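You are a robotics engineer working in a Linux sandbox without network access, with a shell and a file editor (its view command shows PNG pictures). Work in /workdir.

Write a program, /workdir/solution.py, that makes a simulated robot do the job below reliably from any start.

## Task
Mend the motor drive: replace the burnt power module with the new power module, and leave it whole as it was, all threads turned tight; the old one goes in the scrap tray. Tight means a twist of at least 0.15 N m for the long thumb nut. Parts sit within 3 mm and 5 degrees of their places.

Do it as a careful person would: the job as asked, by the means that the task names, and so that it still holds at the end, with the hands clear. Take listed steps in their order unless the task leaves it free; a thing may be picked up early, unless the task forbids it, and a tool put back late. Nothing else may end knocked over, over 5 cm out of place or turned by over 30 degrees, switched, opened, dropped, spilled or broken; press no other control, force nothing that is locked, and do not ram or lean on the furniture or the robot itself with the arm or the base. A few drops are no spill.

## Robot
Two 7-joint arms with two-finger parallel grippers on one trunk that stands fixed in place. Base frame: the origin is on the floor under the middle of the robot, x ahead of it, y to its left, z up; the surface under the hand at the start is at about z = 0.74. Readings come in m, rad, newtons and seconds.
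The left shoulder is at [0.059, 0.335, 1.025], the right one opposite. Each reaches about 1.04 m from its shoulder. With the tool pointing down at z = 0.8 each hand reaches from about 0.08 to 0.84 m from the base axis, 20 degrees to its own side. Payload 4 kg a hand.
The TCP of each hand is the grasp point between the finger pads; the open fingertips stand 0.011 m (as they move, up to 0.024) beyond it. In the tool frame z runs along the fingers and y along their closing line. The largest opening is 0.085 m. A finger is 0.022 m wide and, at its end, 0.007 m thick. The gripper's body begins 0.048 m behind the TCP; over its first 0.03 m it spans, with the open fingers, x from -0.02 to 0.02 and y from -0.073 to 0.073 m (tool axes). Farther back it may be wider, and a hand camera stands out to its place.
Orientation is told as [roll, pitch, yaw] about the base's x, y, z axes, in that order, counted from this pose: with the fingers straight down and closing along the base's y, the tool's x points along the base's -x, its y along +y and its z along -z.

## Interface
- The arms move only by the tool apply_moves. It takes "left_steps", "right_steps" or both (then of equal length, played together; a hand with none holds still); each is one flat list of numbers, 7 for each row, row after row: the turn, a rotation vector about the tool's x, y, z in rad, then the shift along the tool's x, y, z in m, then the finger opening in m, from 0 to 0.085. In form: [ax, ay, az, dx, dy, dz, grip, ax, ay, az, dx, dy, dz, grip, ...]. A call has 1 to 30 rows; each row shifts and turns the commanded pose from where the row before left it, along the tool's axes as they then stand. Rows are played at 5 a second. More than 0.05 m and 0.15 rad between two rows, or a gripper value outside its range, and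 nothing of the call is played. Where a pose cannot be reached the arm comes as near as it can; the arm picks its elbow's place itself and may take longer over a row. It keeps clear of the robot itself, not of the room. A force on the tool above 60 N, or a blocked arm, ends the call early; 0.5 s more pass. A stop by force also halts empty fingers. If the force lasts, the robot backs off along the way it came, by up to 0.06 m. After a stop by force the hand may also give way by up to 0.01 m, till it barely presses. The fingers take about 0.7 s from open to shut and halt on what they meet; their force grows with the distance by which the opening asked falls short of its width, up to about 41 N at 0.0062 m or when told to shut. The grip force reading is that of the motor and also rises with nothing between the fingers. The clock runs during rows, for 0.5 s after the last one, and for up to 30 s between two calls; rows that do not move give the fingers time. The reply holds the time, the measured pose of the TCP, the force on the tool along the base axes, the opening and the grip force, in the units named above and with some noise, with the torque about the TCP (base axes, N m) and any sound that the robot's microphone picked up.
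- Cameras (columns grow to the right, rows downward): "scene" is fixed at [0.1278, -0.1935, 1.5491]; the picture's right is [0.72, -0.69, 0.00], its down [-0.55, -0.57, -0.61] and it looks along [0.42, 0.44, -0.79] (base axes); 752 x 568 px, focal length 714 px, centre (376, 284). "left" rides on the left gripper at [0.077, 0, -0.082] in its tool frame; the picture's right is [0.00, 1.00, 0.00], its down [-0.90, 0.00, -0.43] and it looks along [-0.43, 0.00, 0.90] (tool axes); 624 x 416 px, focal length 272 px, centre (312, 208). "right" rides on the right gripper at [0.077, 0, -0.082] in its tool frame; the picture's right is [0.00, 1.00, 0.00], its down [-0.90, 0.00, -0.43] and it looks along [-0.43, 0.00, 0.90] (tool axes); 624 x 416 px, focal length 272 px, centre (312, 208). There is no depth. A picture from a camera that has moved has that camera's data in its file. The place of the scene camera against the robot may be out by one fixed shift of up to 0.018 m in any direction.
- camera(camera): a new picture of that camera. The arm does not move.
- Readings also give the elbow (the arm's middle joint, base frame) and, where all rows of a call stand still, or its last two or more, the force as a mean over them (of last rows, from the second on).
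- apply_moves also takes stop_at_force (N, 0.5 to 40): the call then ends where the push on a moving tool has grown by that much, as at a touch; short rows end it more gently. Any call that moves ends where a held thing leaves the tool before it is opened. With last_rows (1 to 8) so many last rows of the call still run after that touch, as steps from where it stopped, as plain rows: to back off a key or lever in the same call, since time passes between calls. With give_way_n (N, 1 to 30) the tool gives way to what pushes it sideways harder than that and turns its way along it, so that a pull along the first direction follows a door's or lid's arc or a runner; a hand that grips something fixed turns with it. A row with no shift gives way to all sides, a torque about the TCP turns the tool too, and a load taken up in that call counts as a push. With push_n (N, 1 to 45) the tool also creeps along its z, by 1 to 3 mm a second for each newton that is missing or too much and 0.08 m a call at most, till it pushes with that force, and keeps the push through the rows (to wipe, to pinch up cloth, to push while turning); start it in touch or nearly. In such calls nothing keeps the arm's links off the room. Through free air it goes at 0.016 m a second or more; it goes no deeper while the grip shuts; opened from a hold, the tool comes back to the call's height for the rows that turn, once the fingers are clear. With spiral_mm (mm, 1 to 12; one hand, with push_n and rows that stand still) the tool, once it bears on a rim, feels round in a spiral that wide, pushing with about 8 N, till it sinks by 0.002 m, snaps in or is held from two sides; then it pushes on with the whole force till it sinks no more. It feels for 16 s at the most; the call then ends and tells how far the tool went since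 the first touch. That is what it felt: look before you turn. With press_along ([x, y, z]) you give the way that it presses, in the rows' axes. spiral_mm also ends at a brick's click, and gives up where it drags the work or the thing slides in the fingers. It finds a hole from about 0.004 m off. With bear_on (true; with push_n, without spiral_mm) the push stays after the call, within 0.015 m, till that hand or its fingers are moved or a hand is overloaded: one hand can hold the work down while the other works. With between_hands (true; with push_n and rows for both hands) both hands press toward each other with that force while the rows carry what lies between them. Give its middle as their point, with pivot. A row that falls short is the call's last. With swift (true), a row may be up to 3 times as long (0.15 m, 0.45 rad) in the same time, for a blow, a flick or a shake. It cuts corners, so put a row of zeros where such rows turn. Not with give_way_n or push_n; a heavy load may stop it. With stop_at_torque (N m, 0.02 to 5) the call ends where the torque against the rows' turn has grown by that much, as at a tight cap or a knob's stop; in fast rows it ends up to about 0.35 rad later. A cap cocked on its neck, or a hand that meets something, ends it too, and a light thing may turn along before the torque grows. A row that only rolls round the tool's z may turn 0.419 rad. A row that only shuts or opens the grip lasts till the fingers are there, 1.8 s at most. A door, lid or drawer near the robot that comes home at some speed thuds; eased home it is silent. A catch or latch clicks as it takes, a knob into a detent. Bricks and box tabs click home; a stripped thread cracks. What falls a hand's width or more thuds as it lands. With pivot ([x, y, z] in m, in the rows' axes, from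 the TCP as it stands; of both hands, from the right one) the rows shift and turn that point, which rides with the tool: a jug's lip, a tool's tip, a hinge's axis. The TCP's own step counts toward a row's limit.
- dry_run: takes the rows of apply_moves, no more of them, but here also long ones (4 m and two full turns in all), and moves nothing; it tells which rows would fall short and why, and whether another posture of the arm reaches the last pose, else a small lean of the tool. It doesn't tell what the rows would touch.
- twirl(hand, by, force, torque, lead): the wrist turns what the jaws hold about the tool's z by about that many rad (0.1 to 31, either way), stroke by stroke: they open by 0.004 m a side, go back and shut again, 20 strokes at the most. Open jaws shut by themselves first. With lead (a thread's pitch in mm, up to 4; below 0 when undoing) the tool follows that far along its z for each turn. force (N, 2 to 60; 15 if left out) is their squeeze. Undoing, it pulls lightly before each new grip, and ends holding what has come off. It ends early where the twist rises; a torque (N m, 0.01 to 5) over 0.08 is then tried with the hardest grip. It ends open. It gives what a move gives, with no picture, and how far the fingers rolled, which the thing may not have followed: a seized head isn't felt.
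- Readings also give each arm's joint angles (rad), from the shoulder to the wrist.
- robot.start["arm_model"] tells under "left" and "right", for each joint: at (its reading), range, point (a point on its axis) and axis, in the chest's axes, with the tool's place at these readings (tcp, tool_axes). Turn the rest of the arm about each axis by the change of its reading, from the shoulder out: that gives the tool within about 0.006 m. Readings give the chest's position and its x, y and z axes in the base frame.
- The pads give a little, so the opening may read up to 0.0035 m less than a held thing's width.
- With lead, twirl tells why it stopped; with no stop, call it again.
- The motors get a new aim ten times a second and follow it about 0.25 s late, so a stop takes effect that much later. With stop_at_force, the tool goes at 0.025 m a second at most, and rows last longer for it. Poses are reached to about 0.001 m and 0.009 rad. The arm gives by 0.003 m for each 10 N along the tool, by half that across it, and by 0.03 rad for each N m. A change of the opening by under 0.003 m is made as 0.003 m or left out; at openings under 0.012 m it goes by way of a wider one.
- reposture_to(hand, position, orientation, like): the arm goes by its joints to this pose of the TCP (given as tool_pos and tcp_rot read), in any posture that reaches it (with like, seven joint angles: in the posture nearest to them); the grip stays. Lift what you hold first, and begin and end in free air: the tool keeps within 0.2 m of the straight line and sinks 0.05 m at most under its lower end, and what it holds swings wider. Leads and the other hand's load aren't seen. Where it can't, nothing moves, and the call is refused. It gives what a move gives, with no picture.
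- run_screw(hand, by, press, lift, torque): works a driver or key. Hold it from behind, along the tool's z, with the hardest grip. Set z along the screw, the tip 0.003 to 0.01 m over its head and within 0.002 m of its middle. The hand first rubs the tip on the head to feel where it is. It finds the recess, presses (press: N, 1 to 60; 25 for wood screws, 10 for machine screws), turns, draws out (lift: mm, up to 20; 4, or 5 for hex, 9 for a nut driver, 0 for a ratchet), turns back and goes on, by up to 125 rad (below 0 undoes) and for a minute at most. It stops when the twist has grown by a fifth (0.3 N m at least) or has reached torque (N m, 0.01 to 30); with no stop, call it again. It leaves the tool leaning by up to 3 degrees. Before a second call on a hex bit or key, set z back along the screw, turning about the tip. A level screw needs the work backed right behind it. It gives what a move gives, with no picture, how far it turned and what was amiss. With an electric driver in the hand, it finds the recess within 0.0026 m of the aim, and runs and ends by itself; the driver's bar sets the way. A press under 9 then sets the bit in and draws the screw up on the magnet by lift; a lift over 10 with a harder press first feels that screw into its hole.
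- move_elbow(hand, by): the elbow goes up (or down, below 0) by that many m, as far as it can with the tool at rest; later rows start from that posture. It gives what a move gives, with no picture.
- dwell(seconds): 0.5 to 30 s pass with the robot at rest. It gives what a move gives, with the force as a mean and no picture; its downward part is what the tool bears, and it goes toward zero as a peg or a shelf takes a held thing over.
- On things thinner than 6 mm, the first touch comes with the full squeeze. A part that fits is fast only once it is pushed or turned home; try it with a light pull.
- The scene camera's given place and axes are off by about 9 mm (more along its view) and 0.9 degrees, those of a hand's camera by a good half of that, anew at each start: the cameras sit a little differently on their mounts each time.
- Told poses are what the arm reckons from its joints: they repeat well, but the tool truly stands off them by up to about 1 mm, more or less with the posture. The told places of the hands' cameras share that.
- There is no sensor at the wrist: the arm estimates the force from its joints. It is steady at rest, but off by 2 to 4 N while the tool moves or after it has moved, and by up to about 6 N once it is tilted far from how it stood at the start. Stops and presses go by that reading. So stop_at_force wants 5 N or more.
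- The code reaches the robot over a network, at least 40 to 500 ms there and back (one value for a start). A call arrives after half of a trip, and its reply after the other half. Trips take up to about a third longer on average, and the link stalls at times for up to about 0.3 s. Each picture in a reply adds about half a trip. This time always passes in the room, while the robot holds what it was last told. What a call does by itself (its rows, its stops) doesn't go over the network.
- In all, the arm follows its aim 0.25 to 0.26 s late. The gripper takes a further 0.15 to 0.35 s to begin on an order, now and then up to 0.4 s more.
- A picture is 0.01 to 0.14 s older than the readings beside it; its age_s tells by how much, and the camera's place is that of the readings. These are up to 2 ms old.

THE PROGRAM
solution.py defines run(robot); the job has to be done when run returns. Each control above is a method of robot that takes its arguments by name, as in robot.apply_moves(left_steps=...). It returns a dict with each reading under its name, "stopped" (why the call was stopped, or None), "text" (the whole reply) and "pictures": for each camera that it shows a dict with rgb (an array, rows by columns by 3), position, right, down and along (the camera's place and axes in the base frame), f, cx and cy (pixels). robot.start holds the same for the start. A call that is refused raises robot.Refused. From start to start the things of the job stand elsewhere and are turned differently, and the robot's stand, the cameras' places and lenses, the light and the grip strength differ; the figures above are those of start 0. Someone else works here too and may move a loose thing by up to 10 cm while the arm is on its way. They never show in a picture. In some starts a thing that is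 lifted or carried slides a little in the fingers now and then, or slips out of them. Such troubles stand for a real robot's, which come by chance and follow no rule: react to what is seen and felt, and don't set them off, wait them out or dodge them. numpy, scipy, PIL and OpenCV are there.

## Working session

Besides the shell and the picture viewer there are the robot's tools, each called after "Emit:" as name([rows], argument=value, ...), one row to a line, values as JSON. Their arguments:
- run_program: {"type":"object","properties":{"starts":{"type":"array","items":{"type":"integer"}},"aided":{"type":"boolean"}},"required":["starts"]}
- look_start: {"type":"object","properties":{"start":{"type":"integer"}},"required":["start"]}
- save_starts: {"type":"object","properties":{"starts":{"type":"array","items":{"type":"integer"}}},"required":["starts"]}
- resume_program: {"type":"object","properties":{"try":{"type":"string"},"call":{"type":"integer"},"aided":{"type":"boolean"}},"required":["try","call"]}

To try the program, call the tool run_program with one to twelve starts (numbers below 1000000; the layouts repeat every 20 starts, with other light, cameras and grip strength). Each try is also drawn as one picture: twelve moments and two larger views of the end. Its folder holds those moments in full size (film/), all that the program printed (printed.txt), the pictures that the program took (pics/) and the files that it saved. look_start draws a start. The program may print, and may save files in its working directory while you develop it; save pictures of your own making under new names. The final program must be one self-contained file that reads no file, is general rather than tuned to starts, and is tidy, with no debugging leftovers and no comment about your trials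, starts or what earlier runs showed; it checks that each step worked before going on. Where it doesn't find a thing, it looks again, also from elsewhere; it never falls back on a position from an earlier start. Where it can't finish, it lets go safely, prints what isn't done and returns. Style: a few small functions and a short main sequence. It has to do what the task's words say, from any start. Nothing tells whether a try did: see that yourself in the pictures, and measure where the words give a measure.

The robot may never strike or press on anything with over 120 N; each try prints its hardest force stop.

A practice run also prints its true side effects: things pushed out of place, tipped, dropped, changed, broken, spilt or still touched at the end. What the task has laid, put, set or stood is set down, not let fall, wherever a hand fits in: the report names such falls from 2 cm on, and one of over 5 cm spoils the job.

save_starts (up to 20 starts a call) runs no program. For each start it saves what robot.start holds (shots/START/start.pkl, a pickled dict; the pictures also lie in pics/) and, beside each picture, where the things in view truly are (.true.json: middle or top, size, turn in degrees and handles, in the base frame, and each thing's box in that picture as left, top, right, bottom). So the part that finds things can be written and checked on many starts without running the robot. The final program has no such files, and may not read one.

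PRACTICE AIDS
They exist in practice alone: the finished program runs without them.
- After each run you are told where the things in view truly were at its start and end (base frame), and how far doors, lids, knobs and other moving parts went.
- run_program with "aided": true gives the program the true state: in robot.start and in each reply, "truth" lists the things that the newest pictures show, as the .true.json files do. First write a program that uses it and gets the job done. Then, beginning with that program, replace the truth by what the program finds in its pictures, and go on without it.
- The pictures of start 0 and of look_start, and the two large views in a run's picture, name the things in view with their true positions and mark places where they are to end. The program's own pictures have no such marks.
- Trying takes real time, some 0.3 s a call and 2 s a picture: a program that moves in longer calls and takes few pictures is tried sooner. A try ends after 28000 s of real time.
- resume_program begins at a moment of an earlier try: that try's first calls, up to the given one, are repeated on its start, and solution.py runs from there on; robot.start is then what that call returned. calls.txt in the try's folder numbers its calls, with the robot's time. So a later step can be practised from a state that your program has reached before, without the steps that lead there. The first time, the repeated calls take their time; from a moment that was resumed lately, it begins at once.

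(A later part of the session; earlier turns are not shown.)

```bash
cd /workdir && cat src/e_job.py
```

```text
# ---------------------------------------------------------------- handling

LOOKOUTS = np.array([*product((0.5, 0.35, 0.65), (-0.12, 0.12)), *product((0.5, 0.35), (-0.33, 0.33))])


class Worker:
    """Works with one arm at a time; the other one is parked."""

    def __init__(self, robot):
        self.scene = Scene()
        self.arms = [Arm(robot, side) for side in ("right", "left")]
        self.arm, self.tried = self.arms[0], []

    def switch(self, arm):
        if arm is not self.arm and not self.arm.load:
            self.arm.park()
            self.arm = arm

    def choose_arm(self, point):
        if self.arm.stretch(point) > 0.8:
            self.switch(min(self.arms, key=lambda arm: arm.stretch(point)))

    # ------------------------------------------------------------ looking

    def look(self):
        view = self.arm.view()
        self.scene.bare |= view.sample(view.masks["bench"], GRID) > 0.5
        return view

    def look_over(self, point, turn=0.0, height=TRAVEL_HEIGHT, lean=0.0):
        arm = self.arm
        span = np.clip(arm.span(point), NEAREST, FARTHEST - 0.3 * (height - TRAVEL_HEIGHT + lean))
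        place = arm.shoulder + span * unit(point[:2] - arm.shoulder)
        arm.travel(level((*place, height), arm.bearing(place) + np.pi + turn) @ pitch(lean))
        return self.look()

    def look_round(self, point, height):
        self.choose_arm(point)
        return [self.look_over(point, turn, height) for turn in (-1.8, 0, 1.8)]

    def find(self, thing):
        """Looks for a lost thing, first where it last was, then all over the bench."""
        lookouts = [(point, LOOKOUT_HEIGHT) for point in LOOKOUTS]
        if thing.local is not None:
            lookouts.insert(0, (thing.pose[:3, 3], CLOSE_HEIGHT))
        for point, height in lookouts:
            if self.scene.search(thing, self.look_round(point, height)):
                thing.lost = distance(thing.pose, self.arm.pose) > 0.16
                if thing.known or self.scene.search(thing, self.look_round(thing.pose[:3, 3], CLOSE_HEIGHT)):
                    return
        raise Failure(f"the {thing.name} is nowhere to be seen")

    def calibrate(self, arm):
        """Learns how the hand's camera sits on its mount, from several views of the whole drive."""
        scene, drive = self.scene, self.scene.drive
        self.switch(arm)
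        views = [self.look_over(drive.pose[:3, 3], turn, lean=lean)
                 for turn, lean in ((-2, 0), (0, 0.3), (0, 0), (2, 0))]
        arm.mount[:] = np.eye(4)
        for blur in (12, 6, 4):
            whole = [(drive.shape, drive.pose), *scene.riders(drive, drive.pose)]
            motion, _ = fit(whole, views, RESTING, blur=blur, slack=MOUNT_SLACK)
            drive.put(scene.vary(drive, motion @ drive.pose, views, RESTING, QUARTER_TURNS)[1], None)
        for view in views:
            scene.follow(drive, view)
        self.look_over(drive.pose[:3, 3], height=LOOKOUT_HEIGHT)

    def survey(self):
        """Finds the drive, in single views as these do not yet agree, and calibrates both cameras on it."""
        for arm in self.arms:
            arm.park()
        for point in LOOKOUTS:
            with suppress(Mishap):
                if any(self.scene.search(self.scene.drive, [view]) for view in self.look_round(point, LOOKOUT_HEIGHT)):
                    for arm in sorted(self.arms, key=lambda arm: arm is not self.arm):
                        self.calibrate(arm)
                    return
        raise Failure("the motor drive is nowhere to be seen")

    def follow(self, part):
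        """Takes a new look at a part that is not in the hand."""
        self.scene.follow(part.carrier or part, self.look())

    def verify(self, part):
        """Makes sure that a part which was let go is where it should be."""
        scene, view = self.scene, self.look()
        if part.carrier is not scene.drive:
            return scene.follow(part, view)
        scene.follow(scene.drive, view)
        if scene.seat_score(part, part.local, [view]) < GOOD_SCORE:
            raise part.lose("does not sit in its place")

    # ------------------------------------------------------------ picking and placing

    def approach(self, part, grasp):
        """Lowers the open fingers round the part, watching it all the way."""
        arm = self.arm
        arm.rise(TRAVEL_HEIGHT)
        arm.jaws(part.width(grasp) + CLEARANCE)
        arm.travel(backed(part.pose @ grasp, 0.035))
        self.follow(part)
        arm.move(backed(part.pose @ grasp, 0.035))
        self.follow(part)
        if arm.touches(part.pose @ grasp, step=0.005, force=8):
            raise (part.carrier or part).lose("was met too early")
        self.follow(part)
        if distance(arm.pose, part.pose @ grasp) > 4 * MM:
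            raise Mishap(f"the {part.name} has moved")
        arm.move(part.pose @ grasp)

    def pick(self, part, grasp):
        arm = self.arm
        self.tried.append(part.pose @ grasp)
        if part.shape is NUT and part.carrier:
            self.unscrew(part)
            part.put(arm.pose @ inv(grasp), None)
        else:
            self.approach(part, grasp)
            arm.jaws(0)
        if abs(arm.width - part.width(grasp)) > 6 * MM:
            raise part.lose("was missed")
        part.put(part.pose, arm)
        arm.load, self.tried = part, []

    def carry(self, part, goal):
        """Takes the held part over its goal, no higher than the things on its way call for."""
        arm, hand = self.arm, goal @ inv(part.local)
        floor = max(self.scene.skyline(part, goal), part.lowest(goal) + part.entry)
        height = floor + 0.012 + arm.pose[2, 3] - part.lowest(part.pose)
        if max(tilt(hand), tilt(arm.pose)) > UPRIGHT:
            height = max(height, floor + 0.07)
        arm.rise(height)
        self.scene.refit(part, self.look(), IN_HAND)
        arm.travel(goal @ inv(part.local), height)

    def line_up(self, part, target, seat, height):
        """Holds the part this high over its seat, as seen in the pictures."""
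        tolerance = 0.4 * MM if target is self.scene.drive else 3 * MM
        for _ in range(4):
            view = self.look()
            self.scene.refit(part, view, IN_HAND)
            if target:
                self.scene.follow(target, view)
            wanted = raised(placed(target, seat), height)
            shift, turn = wanted[:3, 3] - part.pose[:3, 3], turn_of(inv(wanted) @ part.pose)
            if abs(shift[2]) < 2 * MM and norm(shift[:2]) < tolerance and norm(turn) < 0.015:
                return
            self.arm.move(wanted @ inv(part.local))

    def lower(self, part, target, seat):
        """Lowers the held part till it bears on something, and tells whether that is its seat."""
        arm, height = self.arm, part.entry + 0.007
        self.line_up(part, target, seat, height)
        touched = arm.touches(raised(arm.pose, -height - 0.007))
        self.scene.refit(part, self.look(), IN_HAND)
        gap = part.pose[2, 3] - placed(target, seat)[2, 3]
        if touched and abs(gap) < (2.3 * MM if target is self.scene.drive else 15 * MM):
            return True
        arm.move(raised(arm.pose, height))
        return False

    def place(self, part, target, seat):
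        """Sets the held part on its seat, given in the target's frame, and lets go."""
        arm = self.arm
        self.carry(part, placed(target, seat))
        if not any(self.lower(part, target, seat) for _ in range(3)):
            self.scene.bare &= norm(GRID - part.pose[:3, 3], axis=2) > part.radius + 0.02
            if part is self.scene.new:
                part.local = part.local @ spin(np.pi)
            raise Mishap(f"the {part.name} does not go into its place")
        goal = placed(target, seat)
        if target is not self.scene.drive:
            goal = pose((*part.pose[:2, 3], goal[2, 3]), turn_of(goal))
        part.put(goal, target)
        arm.release()
        arm.move(raised(arm.pose, 0.035))

    def can_hold(self, part, T, arm, grasp):
        """Whether the arm reaches the part at pose T with this grasp, has room, and has not failed there twice."""
        hand = T @ grasp
        failures = sum(distance(hand, old) < 3 * MM and abs(hand[:3, 1] @ old[:3, 1]) > 0.98 for old in self.tried)
        return (failures < 2 and arm.strain(hand) < 1
                and has_room(hand, part.width(grasp) + CLEARANCE, [(part.shape, T), *self.scene.around(part)]))

    def holds(self, part):
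        """Each arm and grasp that can take the part, best first, with how it is to lie on the bench."""
        def effort(hold):
            arm, (grasp, _, cost) = hold
            return cost + arm.strain(part.pose @ grasp) + 0.5 * (arm is not self.arm) + 100 * part.width(grasp)

        grasps = []
        for frame in part.frames():
            turn, plain = part.righting(frame), part.grasp(frame)
            if turn is not None:
                grasp, attitude = part.grasp(frame, min(0, MOST_LEAN - turn)), pitch(turn) @ inv(frame) @ part.pose
                grasps += [(backed(grasp, z * MM), attitude, z + 3 * tilt(frame) - 20) for z in (0, 4)]
            grasps += [(plain @ pose((x * MM, 0, z * MM)), as_it_lies(part), abs(x) + z + 3 * tilt(frame))
                       for x, z in product((0, -7, 7), (0, 4, 8))]
        for arm, (grasp, attitude, _) in sorted(product(self.arms, grasps), key=effort):
            if self.can_hold(part, part.pose, arm, grasp):
                yield arm, grasp, attitude

    def way_aside(self, part):
        """An arm, a grasp and a goal on the bench, with room there to stand the part up if need be."""
        spots = self.scene.free_spots(part, sum(arm.stretch(GRID) < 0.75 for arm in self.arms))
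        holds = [(self.arm, inv(part.local), as_it_lies(part))] if self.arm.load else self.holds(part)
        for arm, grasp, attitude in holds:
            for spot in spots[:60]:
                there = level(spot, arm.bearing(spot) + arm.sign * np.pi / 2)
                goal = upright(there @ attitude) if tilt(attitude) < UPRIGHT else there @ attitude
                goal = raised(goal, BENCH - part.lowest(goal))
                leaning = raised(there, 0.02) @ pitch(MOST_LEAN - np.pi / 2)
                if self.can_hold(part, goal, arm, grasp) and (
                        tilt(goal) < MOST_LEAN / 2 or has_room(leaning, 0.085, self.scene.around(part))):
                    return arm, grasp, goal
        raise Failure(f"there is no way to move the {part.name}")

    def set_aside(self, part):
        (arm, grasp, goal), standing = self.way_aside(part), tilt(part.pose) < UPRIGHT
        if not arm.load:
            self.switch(arm)
            self.pick(part, grasp)
        self.place(part, None, goal)
        if standing:
            self.verify(part)
        else:
            part.lost = True
            self.find(part)

    def install(self, part, target, seat, symmetry=1):
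        """Puts a part in its place, or first on the bench if the hand cannot take it there as it lies."""
        def effort(option):
            arm, grasp, seat = option
            strains = [arm.strain(T @ grasp) for T in (part.pose, target.pose @ seat)]
            return max(strains) + 0.1 * sum(strains) + 0.3 * (arm is not self.arm) + 100 * part.width(grasp)

        seats = [seat @ spin(2 * np.pi * k / symmetry) for k in range(symmetry)]
        for arm, grasp, seat in sorted(product(self.arms, map(part.grasp, part.frames()), seats), key=effort):
            if all(self.can_hold(part, T, arm, grasp) for T in (part.pose, target.pose @ seat)):
                self.switch(arm)
                self.pick(part, grasp)
                self.place(part, target, seat)
                return self.verify(part)
        self.set_aside(part)

    # ------------------------------------------------------------ threads

    def reach_for_nut(self, nut, height):
        """Puts the open fingers round a nut on its stud, the TCP this high over the bench."""
        point = np.r_[nut.pose[:2, 3], BENCH + height]
        if norm(self.arm.pose[:3, 3] - point) < 0.01:
            self.follow(nut)
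            self.arm.move(level((*nut.pose[:2, 3], BENCH + height), heading(self.arm.pose)))
        else:
            hands = [level(point, heading(self.scene.drive.pose) + yaw) for yaw in (0, np.pi)]
            self.approach(nut, inv(nut.pose) @ min(hands, key=lambda hand: abs(self.arm.wrist_at(hand))))

    def turn_nut(self, nut, by, force, torque):
        """One spell of turning, with the fingers clear of the cooler's fins; tells why it ended."""
        self.reach_for_nut(nut, 0.087 + max(by, 0) * LEAD)
        rolled, stop = self.arm.twirl(by, force, torque)
        rise = 0 if by > 0 and "torque" in stop else np.clip(rise_of(nut) - rolled * LEAD, 0, THREAD_LENGTH)
        nut.local = raised(nut.local, rise - rise_of(nut))
        return stop

    def unscrew(self, nut):
        if not any("come off" in self.turn_nut(nut, -16, 20, 0.6) for _ in range(6)):
            raise Failure("a thumb nut does not come off its stud")

    def run_down(self, nut):
        """Screws a nut down almost to the cooler, which one tight nut alone would lever up."""
        self.choose_arm(nut.pose[:3, 3])
        for _ in range(5):
            if rise_of(nut) > 1.5 * MM:
                self.turn_nut(nut, min(16, (rise_of(nut) - 0.8 * MM) / LEAD), 15, 0.2)
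        self.arm.move(raised(self.arm.pose, 0.035))
        self.verify(nut)

    def tighten(self, nut):
        self.choose_arm(nut.pose[:3, 3])
        for _ in range(5):
            if rise_of(nut) < 0.1 * MM:
                self.arm.rise(TRAVEL_HEIGHT)
                self.reach_for_nut(nut, 0.0905)
                if self.arm.feels_tight():
                    return
            self.turn_nut(nut, 14, 15, 0.2)
        self.set_aside(nut)
        raise Mishap("a thumb nut did not get tight")

    def finish(self):
        """Tightens the nuts, tries the first one again, and takes a last look at the whole."""
        scene = self.scene
        for nut in (scene.nuts[1], *scene.nuts):
            self.tighten(nut)
        for part in (*scene.nuts, scene.cooler):
            self.look_over(part.pose[:3, 3])
            self.verify(part)
        scene.tight = True

    def recover(self):
        """Takes the hand up, finds what is lost, and sets down what the hand holds."""
        arm = self.arm
        if not arm.load:
            arm.release()
        arm.rise(TRAVEL_HEIGHT)
        for thing in self.scene.things:
            if thing.lost:
                self.find(thing)
        if arm.load:
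            self.set_aside(arm.load)

    def withdraw(self):
        """Lowers what the hand still holds till it bears on something, lets go and parks the arm."""
        arm, part = self.arm, self.arm.load
        with suppress(Mishap, arm.robot.Refused):
            if part:
                arm.touches(raised(arm.pose, BENCH - part.lowest(part.pose) - 5 * MM), step=0.005)
        with suppress(Mishap, arm.robot.Refused):
            arm.release()
            arm.park()


# ---------------------------------------------------------------- the job

def placed(target, seat):
    return target.pose @ seat if target else seat


def as_it_lies(part):
    """Its pose seen from the level frame from which it is best turned upright."""
    frame = min(part.frames(), key=lambda frame: (part.righting(frame) is None, tilt(frame) > UPRIGHT,
                                                  round(part.width(inv(part.pose) @ frame), 2)))
    return inv(upright(frame)) @ part.pose


def rise_of(nut):
    """How far a nut on its stud stands over its seat."""
    return nut.local[2, 3] - STUDS[0][2, 3]


def next_step(worker):
    """Does the next thing that the job needs, going by where the parts are now."""
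    scene, drive = worker.scene, worker.scene.drive
    fitted = [part for part in (*scene.nuts, scene.cooler) if part.carrier is drive]
    high = [nut for nut in scene.nuts if nut in fitted and rise_of(nut) > 1.5 * MM]
    loose = [nut for nut in scene.nuts if nut not in fitted]
    fallen = [part for part in scene.parts
              if not part.carrier and (tilt(part.pose) > UPRIGHT or part.pose[2, 3] > BENCH + 3 * MM)]
    if fallen:
        worker.set_aside(max(fallen, key=lambda part: part.lowest(part.pose)))
    elif fitted and not (scene.new.carrier is drive and scene.cooler in fitted):
        worker.set_aside(fitted[0])
    elif scene.burnt.carrier is not scene.tray:
        worker.install(scene.burnt, scene.tray, TRAY_FLOOR, symmetry=4)
    elif scene.new.carrier is not drive:
        worker.install(scene.new, drive, SOCKET)
    elif scene.cooler not in fitted:
        worker.install(scene.cooler, drive, COOLER_SEAT)
    elif high:
        worker.run_down(high[0])
    elif loose:
        stud = max(STUDS, key=lambda stud: min(distance(stud, part.local) for part in fitted))
        worker.install(loose[0], drive, raised(stud, THREAD_LENGTH), symmetry=4)
    else:
        worker.finish()


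def not_done(scene):
    aims = {"scrap the burnt module": scene.burnt.carrier is scene.tray,
            "put in the new module": scene.new.carrier is scene.drive,
            "put back the cooler and tighten its nuts": scene.tight}
    return [aim for aim, done in aims.items() if not done]


def work(worker):
    troubled = True
    for _ in range(MOST_STEPS):
        try:
            if troubled:
                worker.recover()
            troubled = False
            next_step(worker)
        except Mishap as mishap:
            troubled = True
            print(f"Trying again: {mishap}.")
        if not not_done(worker.scene):
            return


def run(robot):
    worker = Worker(robot)
    try:
        worker.survey()
        work(worker)
    except (Failure, robot.Refused) as failure:
        print(f"Stopped: {failure}.")
    worker.withdraw()
    for aim in not_done(worker.scene):
        print(f"Not done: {aim}.")
```

```bash
cd /workdir && cat src/w_thread.py src/z_dev.py
```

```text
# ======== thread experiments (dev) ========
def truth_nuts():
    d = [x for x in DEV['truth'] if x['name'] == 'motor drive base'][0]; ax = np.array([np.cos(np.radians(d['yaw'])), np.sin(np.radians(d['yaw'])), 0]); out = {}
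    for x in DEV['truth']:
        if x['name'] == 'long thumb nut' and abs(norm((np.array(x['centre']) - d['centre'])[:2]) - .044) < .004:
            out[int((np.array(x['centre']) - d['centre']) @ ax > 0)] = (int((d['yaw'] - x['yaw']) % 360), x['centre'][2])
    c = [(x['centre'][2], x['tilt']) for x in DEV['truth'] if x['name'] == 'module cooler']
    return f"nuts {sorted(out.items())} cooler {c} drv {d['yaw']}"
def profile(w, nut, strokes, height=0.0905):
    w.choose_arm(nut.pose[:3, 3]); arm = w.arm; say('PROFILE', int(nut.local[0, 3] > 0), strokes)
    arm.rise(TRAVEL_HEIGHT); w.reach_for_nut(nut, height); opening, s = arm.opening, np.sign(strokes)
    def roll(a, **o):
        return arm.note(arm.robot.apply_moves(**{arm.side + '_steps': [0, 0, a, 0, 0, 0, arm.opening]}, **o))[arm.side + '_torque'][2]
    for _ in range(abs(strokes)):
        idle = np.mean([roll(-s * 0.0785) for _ in range(10)]); arm.jaws(0)
        for k in range(5):
            t = np.mean([roll(s * 0.0785 / 2) for _ in range(4)]); arm.view()
            say('PROF', f'{t - idle:.2f} w {arm.width}', truth_nuts(), 'TOTAL', total(nut))
            if abs(t - idle) > 0.42: break
        arm.jaws(opening)
        if k < 4: break

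TOT = {}
def rel(nut):
    return eval(truth_nuts().split('nuts ')[1].split(' cooler')[0].replace('[', 'dict([').replace(']', '])'))[int(nut.local[0, 3] > 0)][0]
def total(nut, rolled=0.0):
    y0, t = TOT[id(nut)]; t += np.degrees(rolled); t += (rel(nut) - y0 - t + 180) % 360 - 180; TOT[id(nut)] = (y0, t); return round(t)
def again(w, f, *a):
    for _ in range(4):
        try: return f(*a)
        except Mishap as m: say('MISHAP', m); w.recover()
def spell(w, nut, by, torque=0.2):
    w.choose_arm(nut.pose[:3, 3]); w.reach_for_nut(nut, 0.087 + max(by, 0) * LEAD); rolled, stop = w.arm.twirl(by, 15, torque); w.look()
    say('SPELL', w.scene.nuts.index(nut), round(by, 1), stop[:20], 'TOTAL', total(nut, rolled), truth_nuts())
    nut.local = raised(nut.local, max(0, 4.8 * MM - np.radians(total(nut)) * LEAD) - rise_of(nut)); return stop
def turn_to(w, nut, goal):
    for _ in range(6):
        left = goal - TOT[id(nut)][1]
        if left < 20 or 'torque' in again(w, spell, w, nut, min(16, np.radians(left))): return
def put_on(w, nut, k):
    while nut.carrier is not w.scene.drive:
        again(w, w.install, nut, w.scene.drive, raised(STUDS[k], THREAD_LENGTH), 4)
    TOT[id(nut)] = (rel(nut), 0.0); say('ON', truth_nuts())
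def off(w, *parts):
    for part in parts:
        while part.carrier: again(w, w.set_aside, part)
def job_to_cooler(w):
    while not (w.scene.cooler.carrier is w.scene.drive and w.scene.new.carrier is w.scene.drive): again(w, next_step, w)
def work(w):
    sc = w.scene; a, b = sc.nuts; p = sc.drive.pose[:2, 3]; at = lambda x, y: norm(p - (x, y)) < 0.01
    w.recover()
    def prof(*seq):
        for nut, n in seq: again(w, profile, w, nut, n)
    if at(.61, -.017):
        job_to_cooler(w); put_on(w, a, 0); put_on(w, b, 1); turn_to(w, b, 1750); turn_to(w, a, 2600); prof((a, 1)); turn_to(w, b, 2600); prof((b, 2), (b, -2), (b, 3), (a, -2), (a, 3))
    elif at(.612, .071):
        off(w, a, b, sc.cooler); put_on(w, a, 0); put_on(w, b, 1); turn_to(w, b, 2600); turn_to(w, a, 2600)
    elif at(.399, .015):
        job_to_cooler(w); put_on(w, a, 0); put_on(w, b, 1); turn_to(w, a, 2070); turn_to(w, b, 2070); prof((b, 1), (a, 1), (b, 1), (a, 1), (b, 2), (a, 2), (b, -2), (a, -2))
    elif at(.458, .035):
        job_to_cooler(w); put_on(w, a, 0); put_on(w, b, 1); turn_to(w, a, 1750); turn_to(w, b, 2050); prof((b, 7), (b, -4))
    elif at(.501, .121):
        off(w, a, b, sc.cooler); w.install(sc.cooler, sc.drive, COOLER_SEAT); put_on(w, a, 0); put_on(w, b, 1); turn_to(w, a, 1750); turn_to(w, b, 2050); prof((b, 7), (b, -2))
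    elif at(.586, -.013):
        off(w, a, b); put_on(w, a, 0); put_on(w, b, 1); turn_to(w, a, 1750); turn_to(w, b, 2050); prof((b, 7), (b, -2))
    else:
        job_to_cooler(w); put_on(w, b, 1); turn_to(w, b, 2050); prof((b, 7)); put_on(w, a, 0); turn_to(w, a, 2600); prof((a, 2))


# ======== development hooks ========
import pickle, time, traceback
np.set_printoptions(precision=1, suppress=True, linewidth=200)
DEV = dict(n=0, truth=[], clock=0, log=[], pic=None, depth=0)
NAMES = {'motor drive': 'motor drive base', 'cooler': 'module cooler', 'thumb nut': 'long thumb nut'}
DEVFILE = []
def say(*a):
    if not DEVFILE: DEVFILE.append(open('dev.txt', 'w'))
    _print(f"[{DEV['n']:3d} {DEV['clock']:6.1f}]", *a, file=DEVFILE[0], flush=True)
_print = print
def print(*a): say('PRINT', *a); _print(f"[{DEV['n']}]", *a)
def truth_line():
    return ' | '.join(f"{t['name'][:8]} {t['centre']} y{t['yaw']:.0f} t{t['tilt']}" for t in DEV['truth'] if t['name'] in
                      ('motor drive base', 'module cooler', 'long thumb nut', 'new power module', 'burnt power module', 'scrap tray'))
def versus(thing, T):
    mid = mapped(T, [0, 0, {'motor drive': .024, 'cooler': .014, 'thumb nut': .017, 'scrap tray': .014}.get(thing.name, .0095)])
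    ts = [t for t in DEV['truth'] if t['name'] == NAMES.get(thing.name, thing.name)]
    if not ts: return f'at {mid * 1e3} tilt {np.degrees(tilt(T)):.1f}'
    t = min(ts, key=lambda t: norm(mid - t['centre']))
    yaw = '' if thing.shape is NUT else f" yaw {np.degrees(wrap(heading(T) - np.radians(t['yaw']))):.1f}({t['yaw']:.0f})"
    return f"err {(mid - t['centre']) * 1e3}{yaw} tilt {np.degrees(tilt(T)):.1f}/{t['tilt']}"
class Proxy:
    def __init__(s, robot): s.r, s.start, s.Refused = robot, robot.start, robot.Refused; DEV['truth'] = robot.start.get('truth', [])
    def __getattr__(s, name):
        def call(**kw):
            r = getattr(s.r, name)(**kw); DEV['n'] += 1; DEV['clock'] = r.get('clock', DEV['clock'])
            if name == 'camera': DEV['truth'] = r.get('truth', []); DEV['pic'] = DEV['n']
            else:
                side = kw.get('hand') or ('left' if 'left_steps' in kw else 'right')
                extra = [l for l in r['text'].split('\n') if l and not l.startswith(('left_', 'right_', 'clock', 'chest', 'right joints', 'left joints', 'stopped in row', 'stopped: '))]
                if len(kw.get(side + '_steps', [])) == 7 and kw[side + '_steps'][2] == 0.07: say('     push', r[side + '_tool_pos'][2], r[side + '_tcp_rot'][2], 'Tz', r[side + '_torque'][2], 'Fz', r[side + '_wrist_force'][2], 'w', r[side + '_width'], r[side + '_gripper_force'], r['stopped'] or '', *extra)
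                elif name != 'apply_moves' or r['stopped'] or extra:
                    say('  ', name, side, {k: round(float(v), 2) for k, v in kw.items() if k in ('by', 'force', 'torque')} or '', r[side + '_tool_pos'], r[side + '_tcp_rot'], 'F', r[side + '_wrist_force'],
                        'w', r[side + '_width'], 'q', np.array(r[side + '_joint angles']), (r['stopped'] or '').replace('the force on the tool changed by', 'force')[:110], ' / '.join(extra)[:200])
            return r
        return call
def _hook(cls, name):
    def deco(f):
        old = getattr(cls, name)
        setattr(cls, name, lambda self, *a, **k: f(old, self, *a, **k))
    return deco
@_hook(Scene, 'examine')
def _(old, self, *a, **k):
    r = old(self, *a, **k); DEV['best'] = max(DEV.get('best', 0), r[0]); return r
@_hook(Scene, 'identify')
def _(old, self, *a, **k):
    r = old(self, *a, **k); DEV['score'] = r[0]; DEV['ident'] = max(DEV.get('ident', 0), r[0]); return r
def _state(scene):
    return [(t.name, t.local if t.local is None else t.local.copy(), t.lost, getattr(t.carrier, 'name', getattr(t.carrier, 'side', None))) for t in scene.things]
@_hook(Scene, 'refit')
def _(old, self, thing, view, *a, **k):
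    DEV['log'].append(dict(kind='follow', n=DEV['pic'], i=self.things.index(thing), state=_state(self), args=a, mount=view.mount.copy(), told=view.told, hand=view.hand[1], width=DEV.get('width'), truth=DEV['truth']))
    DEV['best'] = 0
    if not old(self, thing, view, *a, **k):
        say(f"     follow {thing.name} FAILED {DEV['best']:.2f}", truth_line()); return False
    held = f' held {thing.local[:3, 3] * 1e3} lean {np.degrees(np.arcsin(thing.local[0, 2])):.1f}' if isinstance(thing.carrier, Arm) else ''
    say(f"     follow {thing.name} {DEV['best']:.2f} {versus(thing, thing.pose)}{held}"); return True
@_hook(Scene, 'search')
def _(old, self, thing, views, *a, **k):
    view = views[-1]
    DEV['log'].append(dict(kind='search', n=DEV['pic'], views=[v.meta for v in views], bare=self.bare.copy(), i=self.things.index(thing), state=_state(self), args=(), mount=view.mount.copy(), told=view.told, hand=view.hand[1], width=DEV.get('width'), truth=DEV['truth']))
    DEV['ident'] = 0; t = time.process_time(); r = old(self, thing, views, *a, **k)
    say(f"     search {thing.name} {r} {DEV['ident']:.2f} {time.process_time() - t:.1f}s", versus(thing, thing.pose) if r else truth_line()); return r
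@_hook(Scene, 'seat_score')
def _(old, self, part, seat, views):
    view = views[-1]
    DEV['log'].append(dict(kind='seat', n=DEV['pic'], i=self.things.index(part), state=_state(self), args=(seat,), mount=view.mount.copy(), told=view.told, hand=view.hand[1], width=DEV.get('width'), truth=DEV['truth']))
    r = old(self, part, seat, views); say(f"     seat {part.name} {r:.2f} ({DEV['score']:.2f})", versus(part, self.drive.pose @ seat)); return r
@_hook(Arm, 'view')
def _(old, self, *a):
    DEV['width'] = self.width; v = old(self, *a); v.meta = dict(n=DEV['pic'], hand=v.hand[1], width=self.width, mount=v.mount.copy()); return v
for _name in ('set_aside', 'install', 'run_down', 'tighten', 'recover', 'stand_up'):
    if hasattr(Worker, _name):
        @_hook(Worker, _name)
        def _(old, self, *a, _name=_name, **k):
            say('STEP', _name, [x.name for x in a if hasattr(x, 'name')]); r = old(self, *a, **k)
            say('done', truth_line()); return r
@_hook(Arm, 'feels_tight')
def _(old, self, *a):
    r = old(self, *a); say('     TWIST', r); return r
@_hook(Worker, 'calibrate')
def _(old, self, arm):
    old(self, arm); say('     mount', arm.mount[:3, 3] * 1e3, np.degrees(turn_of(arm.mount)))
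_run = run
def run(robot):
    try: _run(Proxy(robot))
    except Exception: print(traceback.format_exc())
    finally: say('END cpu', time.process_time()); pickle.dump(DEV['log'], open('log.pkl', 'wb'))
```

```bash
cd /workdir && cat dev/prof.py; python dev/prof.py 019 020 | cut -c1-200 | head -330
```

```text
import sys,re
for s in sys.argv[1:]:
    print('==',s,end='')
    for l in open(f'/workdir/runs/{s}/dev.txt'):
        if 'PROFILE' in l: print('\n ',l.strip(),end=': ')
        elif 'PROF' in l: print(f"{l.split()[-1]}:{l.split('PROF ')[1].split()[0]}",end=' ')
        elif re.search('SPELL|MISHAP|Error',l): print('\n ',l.strip()[:200].replace(', (1,',' (1,'),end='')
    print()
== 019Traceback (most recent call last):
  File "/workdir/dev/prof.py", line 4, in <module>
    for l in open(f'/workdir/runs/{s}/dev.txt'):
             ~~~~^^^^^^^^^^^^^^^^^^^^^^^^^^^^^^
FileNotFoundError: [Errno 2] No such file or directory: '/workdir/runs/019/dev.txt'
```

```bash
cd /workdir && cat src/a_shapes.py; ls runs | tail -30
```

```text
"""Replace the burnt power module of the motor drive with the new one.

Things are found by their colours, then placed exactly by fitting models of their edges to the
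pictures of the hand cameras. Poses are 4 x 4 matrices in metres; shapes are given in millimetres.
A thing's frame lies in the middle of its foot. A hand's frame lies in its TCP, with z up the
fingers, y along their closing line and the camera towards -x.
"""
import re
from contextlib import suppress
from itertools import product

import cv2
import numpy as np
from numpy.linalg import inv, norm
from scipy.ndimage import distance_transform_edt
from scipy.spatial.distance import cdist
from scipy.spatial.transform import Rotation

MM = 0.001
BENCH = 0.74
NEAREST, FARTHEST = 0.27, 0.69
TRAVEL_HEIGHT, CLOSE_HEIGHT, LOOKOUT_HEIGHT = 0.87, 0.89, 1.0
CLEARANCE = 0.016
THREAD_PITCH_MM = 0.8
LEAD = THREAD_PITCH_MM * MM / (2 * np.pi)
TIGHT_TWIST = 0.28
UPRIGHT = np.radians(8)
MOST_LEAN = np.radians(60)
GOOD_SCORE, FAIR_SCORE = 0.35, 0.25
MOST_STEPS = 40


class Mishap(Exception):
    """A step went wrong and may be tried again."""


class Failure(Exception):
    """The job cannot be finished."""


# ---------------------------------------------------------------- geometry

def pose(shift=(0, 0, 0), turn=(0, 0, 0)):
    T = np.eye(4)
    T[:3, :3], T[:3, 3] = Rotation.from_rotvec(turn).as_matrix(), shift
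    return T


def level(point, yaw=0.0):
    return pose(point, (0, 0, yaw))


def spin(angle):
    return pose(turn=(0, 0, angle))


def pitch(angle):
    return pose(turn=(0, angle, 0))


def backed(hand, by):
    return hand @ pose((0, 0, by))


def raised(T, by):
    return pose((0, 0, by)) @ T


def mapped(T, points):
    return np.asarray(points) @ T[:3, :3].T + T[:3, 3]


def turn_of(T):
    return Rotation.from_matrix(T[:3, :3]).as_rotvec()


def heading(T):
    return np.arctan2(-T[0, 1], T[1, 1])


def tilt(T):
    return np.arccos(np.clip(T[2, 2], -1, 1))


def upright(T):
    return level(T[:3, 3], heading(T))


def distance(A, B):
    return norm(A[:3, 3] - B[:3, 3])


def wrap(angle):
    return (angle + np.pi) % (2 * np.pi) - np.pi


def unit(v):
    return v / (norm(v, axis=-1, keepdims=True) + 1e-12)


class Prism:
    """A convex solid. Each row of edges is a point, a direction and the two faces' normals."""

    def __init__(self, outline, low, high):
        outline = np.array(outline, float) * MM
        rings = [np.c_[outline, np.full(len(outline), z * MM)] for z in (low, high)]
        sides = unit(np.cross(np.roll(rings[0], -1, 0) - rings[0], (0, 0, 1)))
        self.corners = np.vstack(rings)
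        self.normals = np.vstack([sides, (0, 0, -1), (0, 0, 1)])
        self.offsets = (self.corners @ self.normals.T).max(0)
        lines = [(*self.corners[i::len(outline)], sides[i - 1], sides[i]) for i in range(len(outline))]
        lines += [(ring[i - 1], ring[i], sides[i - 1], cap)
                  for ring, cap in zip(rings, self.normals[-2:]) for i in range(len(outline))]
        self.edges = np.array([(point, unit(b - a), *faces) for a, b, *faces in lines for point
                               in np.linspace(a, b, 2 * round(norm(b - a) / (3 * MM)) + 1)[1::2]])

    def blocks(self, eye, points):
        """Which of the points it hides from the eye."""
        rate = (points - eye) @ self.normals.T + 1e-12
        crossing = (self.offsets - 0.2 * MM - self.normals @ eye) / rate
        enter, leave = np.where(rate < 0, crossing, 0).max(1), np.where(rate > 0, crossing, 1).min(1)
        return enter < np.minimum(leave, 1)


def box(length, width, low, high, x=0, y=0):
    corners = np.array([(1, 1), (-1, 1), (-1, -1), (1, -1)]) * (length, width) / 2
    return Prism(corners + (x, y), low, high)


def rod(diameter, low, high, x=0, y=0):
    angles = np.linspace(0, 2 * np.pi, max(8, round(diameter * 1.5)), endpoint=False)
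    return Prism(np.c_[np.cos(angles), np.sin(angles)] * diameter / 2 + (x, y), low, high)


def blank(prism, below=1000):
    """The solid without its edges below this height, for where these do not show in pictures."""
    prism.edges = prism.edges[prism.edges[:, 0, 2] > below * MM]
    return prism


def finger_length(opening):
    """How far the fingertips stand beyond the TCP."""
    return 0.0243 - 2.5 * (opening - 0.011) ** 2


def hand_shape(opening):
    half, tip = opening / 2 / MM, -finger_length(opening) / MM
    return [box(50, 150, 62, 110)] + [part for side in (1, -1) for part in (
        box(23, 9, tip - 1, tip + 40, y=side * (half + 3.5)),
        box(26, 12, tip + 10, tip + 45, y=side * (half + 10)),
        box(38, 44, tip + 40, tip + 80, y=side * (half + 22)))]


def points_of(bodies):
    """Points along all the edges of these (shape, pose) pairs."""
    return np.vstack([mapped(T, prism.edges[:, 0]) for shape, T in bodies for prism in shape])


def inside(points, bodies, depth=0.0):
    """Which of the points lie this deep in one of the bodies."""
    return np.any([(mapped(inv(T), points) @ prism.normals.T < prism.offsets - depth).all(1)
                   for shape, T in bodies for prism in shape], 0)


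BOARD = [box(159, 95, 2, 12), box(152, 88, 12, 13.4), box(54, 34, 13.4, 18.8), box(51, 31, 18.8, 18.9),
         *[rod(8.5, 13.4, 26.6, x, 35) for x in (-66, -53, 53, 66)],
         *[box(21.6, 9.6, 13.4, 24.6, x, -37) for x in (-61, 61)],
         *[part for x in (-44, 44) for part in (rod(9, 13.4, 29.2, x), rod(4.8, 29.2, 47, x))]]
MODULE = [box(57.5, 36.3, 5, 17.8), Prism([(28.9, 18.3), (19.8, 18.3), (28.9, 9.2)], 17.8, 17.9),
          Prism([(24.5, 6.5), (17, 14), (-24.5, 14), (-24.5, -14), (24.5, -14)], 0, 5)]
COOLER = [box(112, 44, 0, 4.7), *[rod(6.3, 4.7, 4.8, x) for x in (-44, 44)], blank(box(53.5, 43, 4.7, 27)),
          *[blank(box(53.5, 0.1, 4.7, 27.2, y=y), below=5) for y in (-22, 22)]]
NUT = [rod(10.5, 0, 22.5), rod(25.2, 22.5, 33.8), rod(5.3, 33.8, 33.9)]
TRAY = [blank(box(106, 126, 0, 4)), *[box(0.1, 116, 25.5, 25.6, x=x) for x in (-55.3, 55.3)],
        *[box(96, 0.1, 25.5, 25.6, y=y) for y in (-65.3, 65.3)]]
WRIST_AND_CAMERA = [rod(100, 62, 300), box(70, 70, 60, 125, x=-80)]

SOCKET = pose((0, 0, 14.7 * MM))
COOLER_SEAT = pose((0, 0, 33.6 * MM))
STUDS = [pose((x * MM, 0, 38.8 * MM)) for x in (-44, 44)]
THREAD_LENGTH = 5 * MM
TRAY_FLOOR = pose((0, 0, 4 * MM))
FLOORS = BENCH + np.array([0, 16, 37, 60]) * MM


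017_start68
017_start69
017_start70
017_start71
018_start72
018_start73
018_start74
018_start75
018_start76
018_start77
018_start78
018_start79
018_start81
018_start85
018_start89
018_start91
019_start72
019_start77
019_start85
019_start89
019_start91
020_start72
020_start76
020_start77
020_start78
020_start85
020_start89
020_start91
mockA
mockB
```

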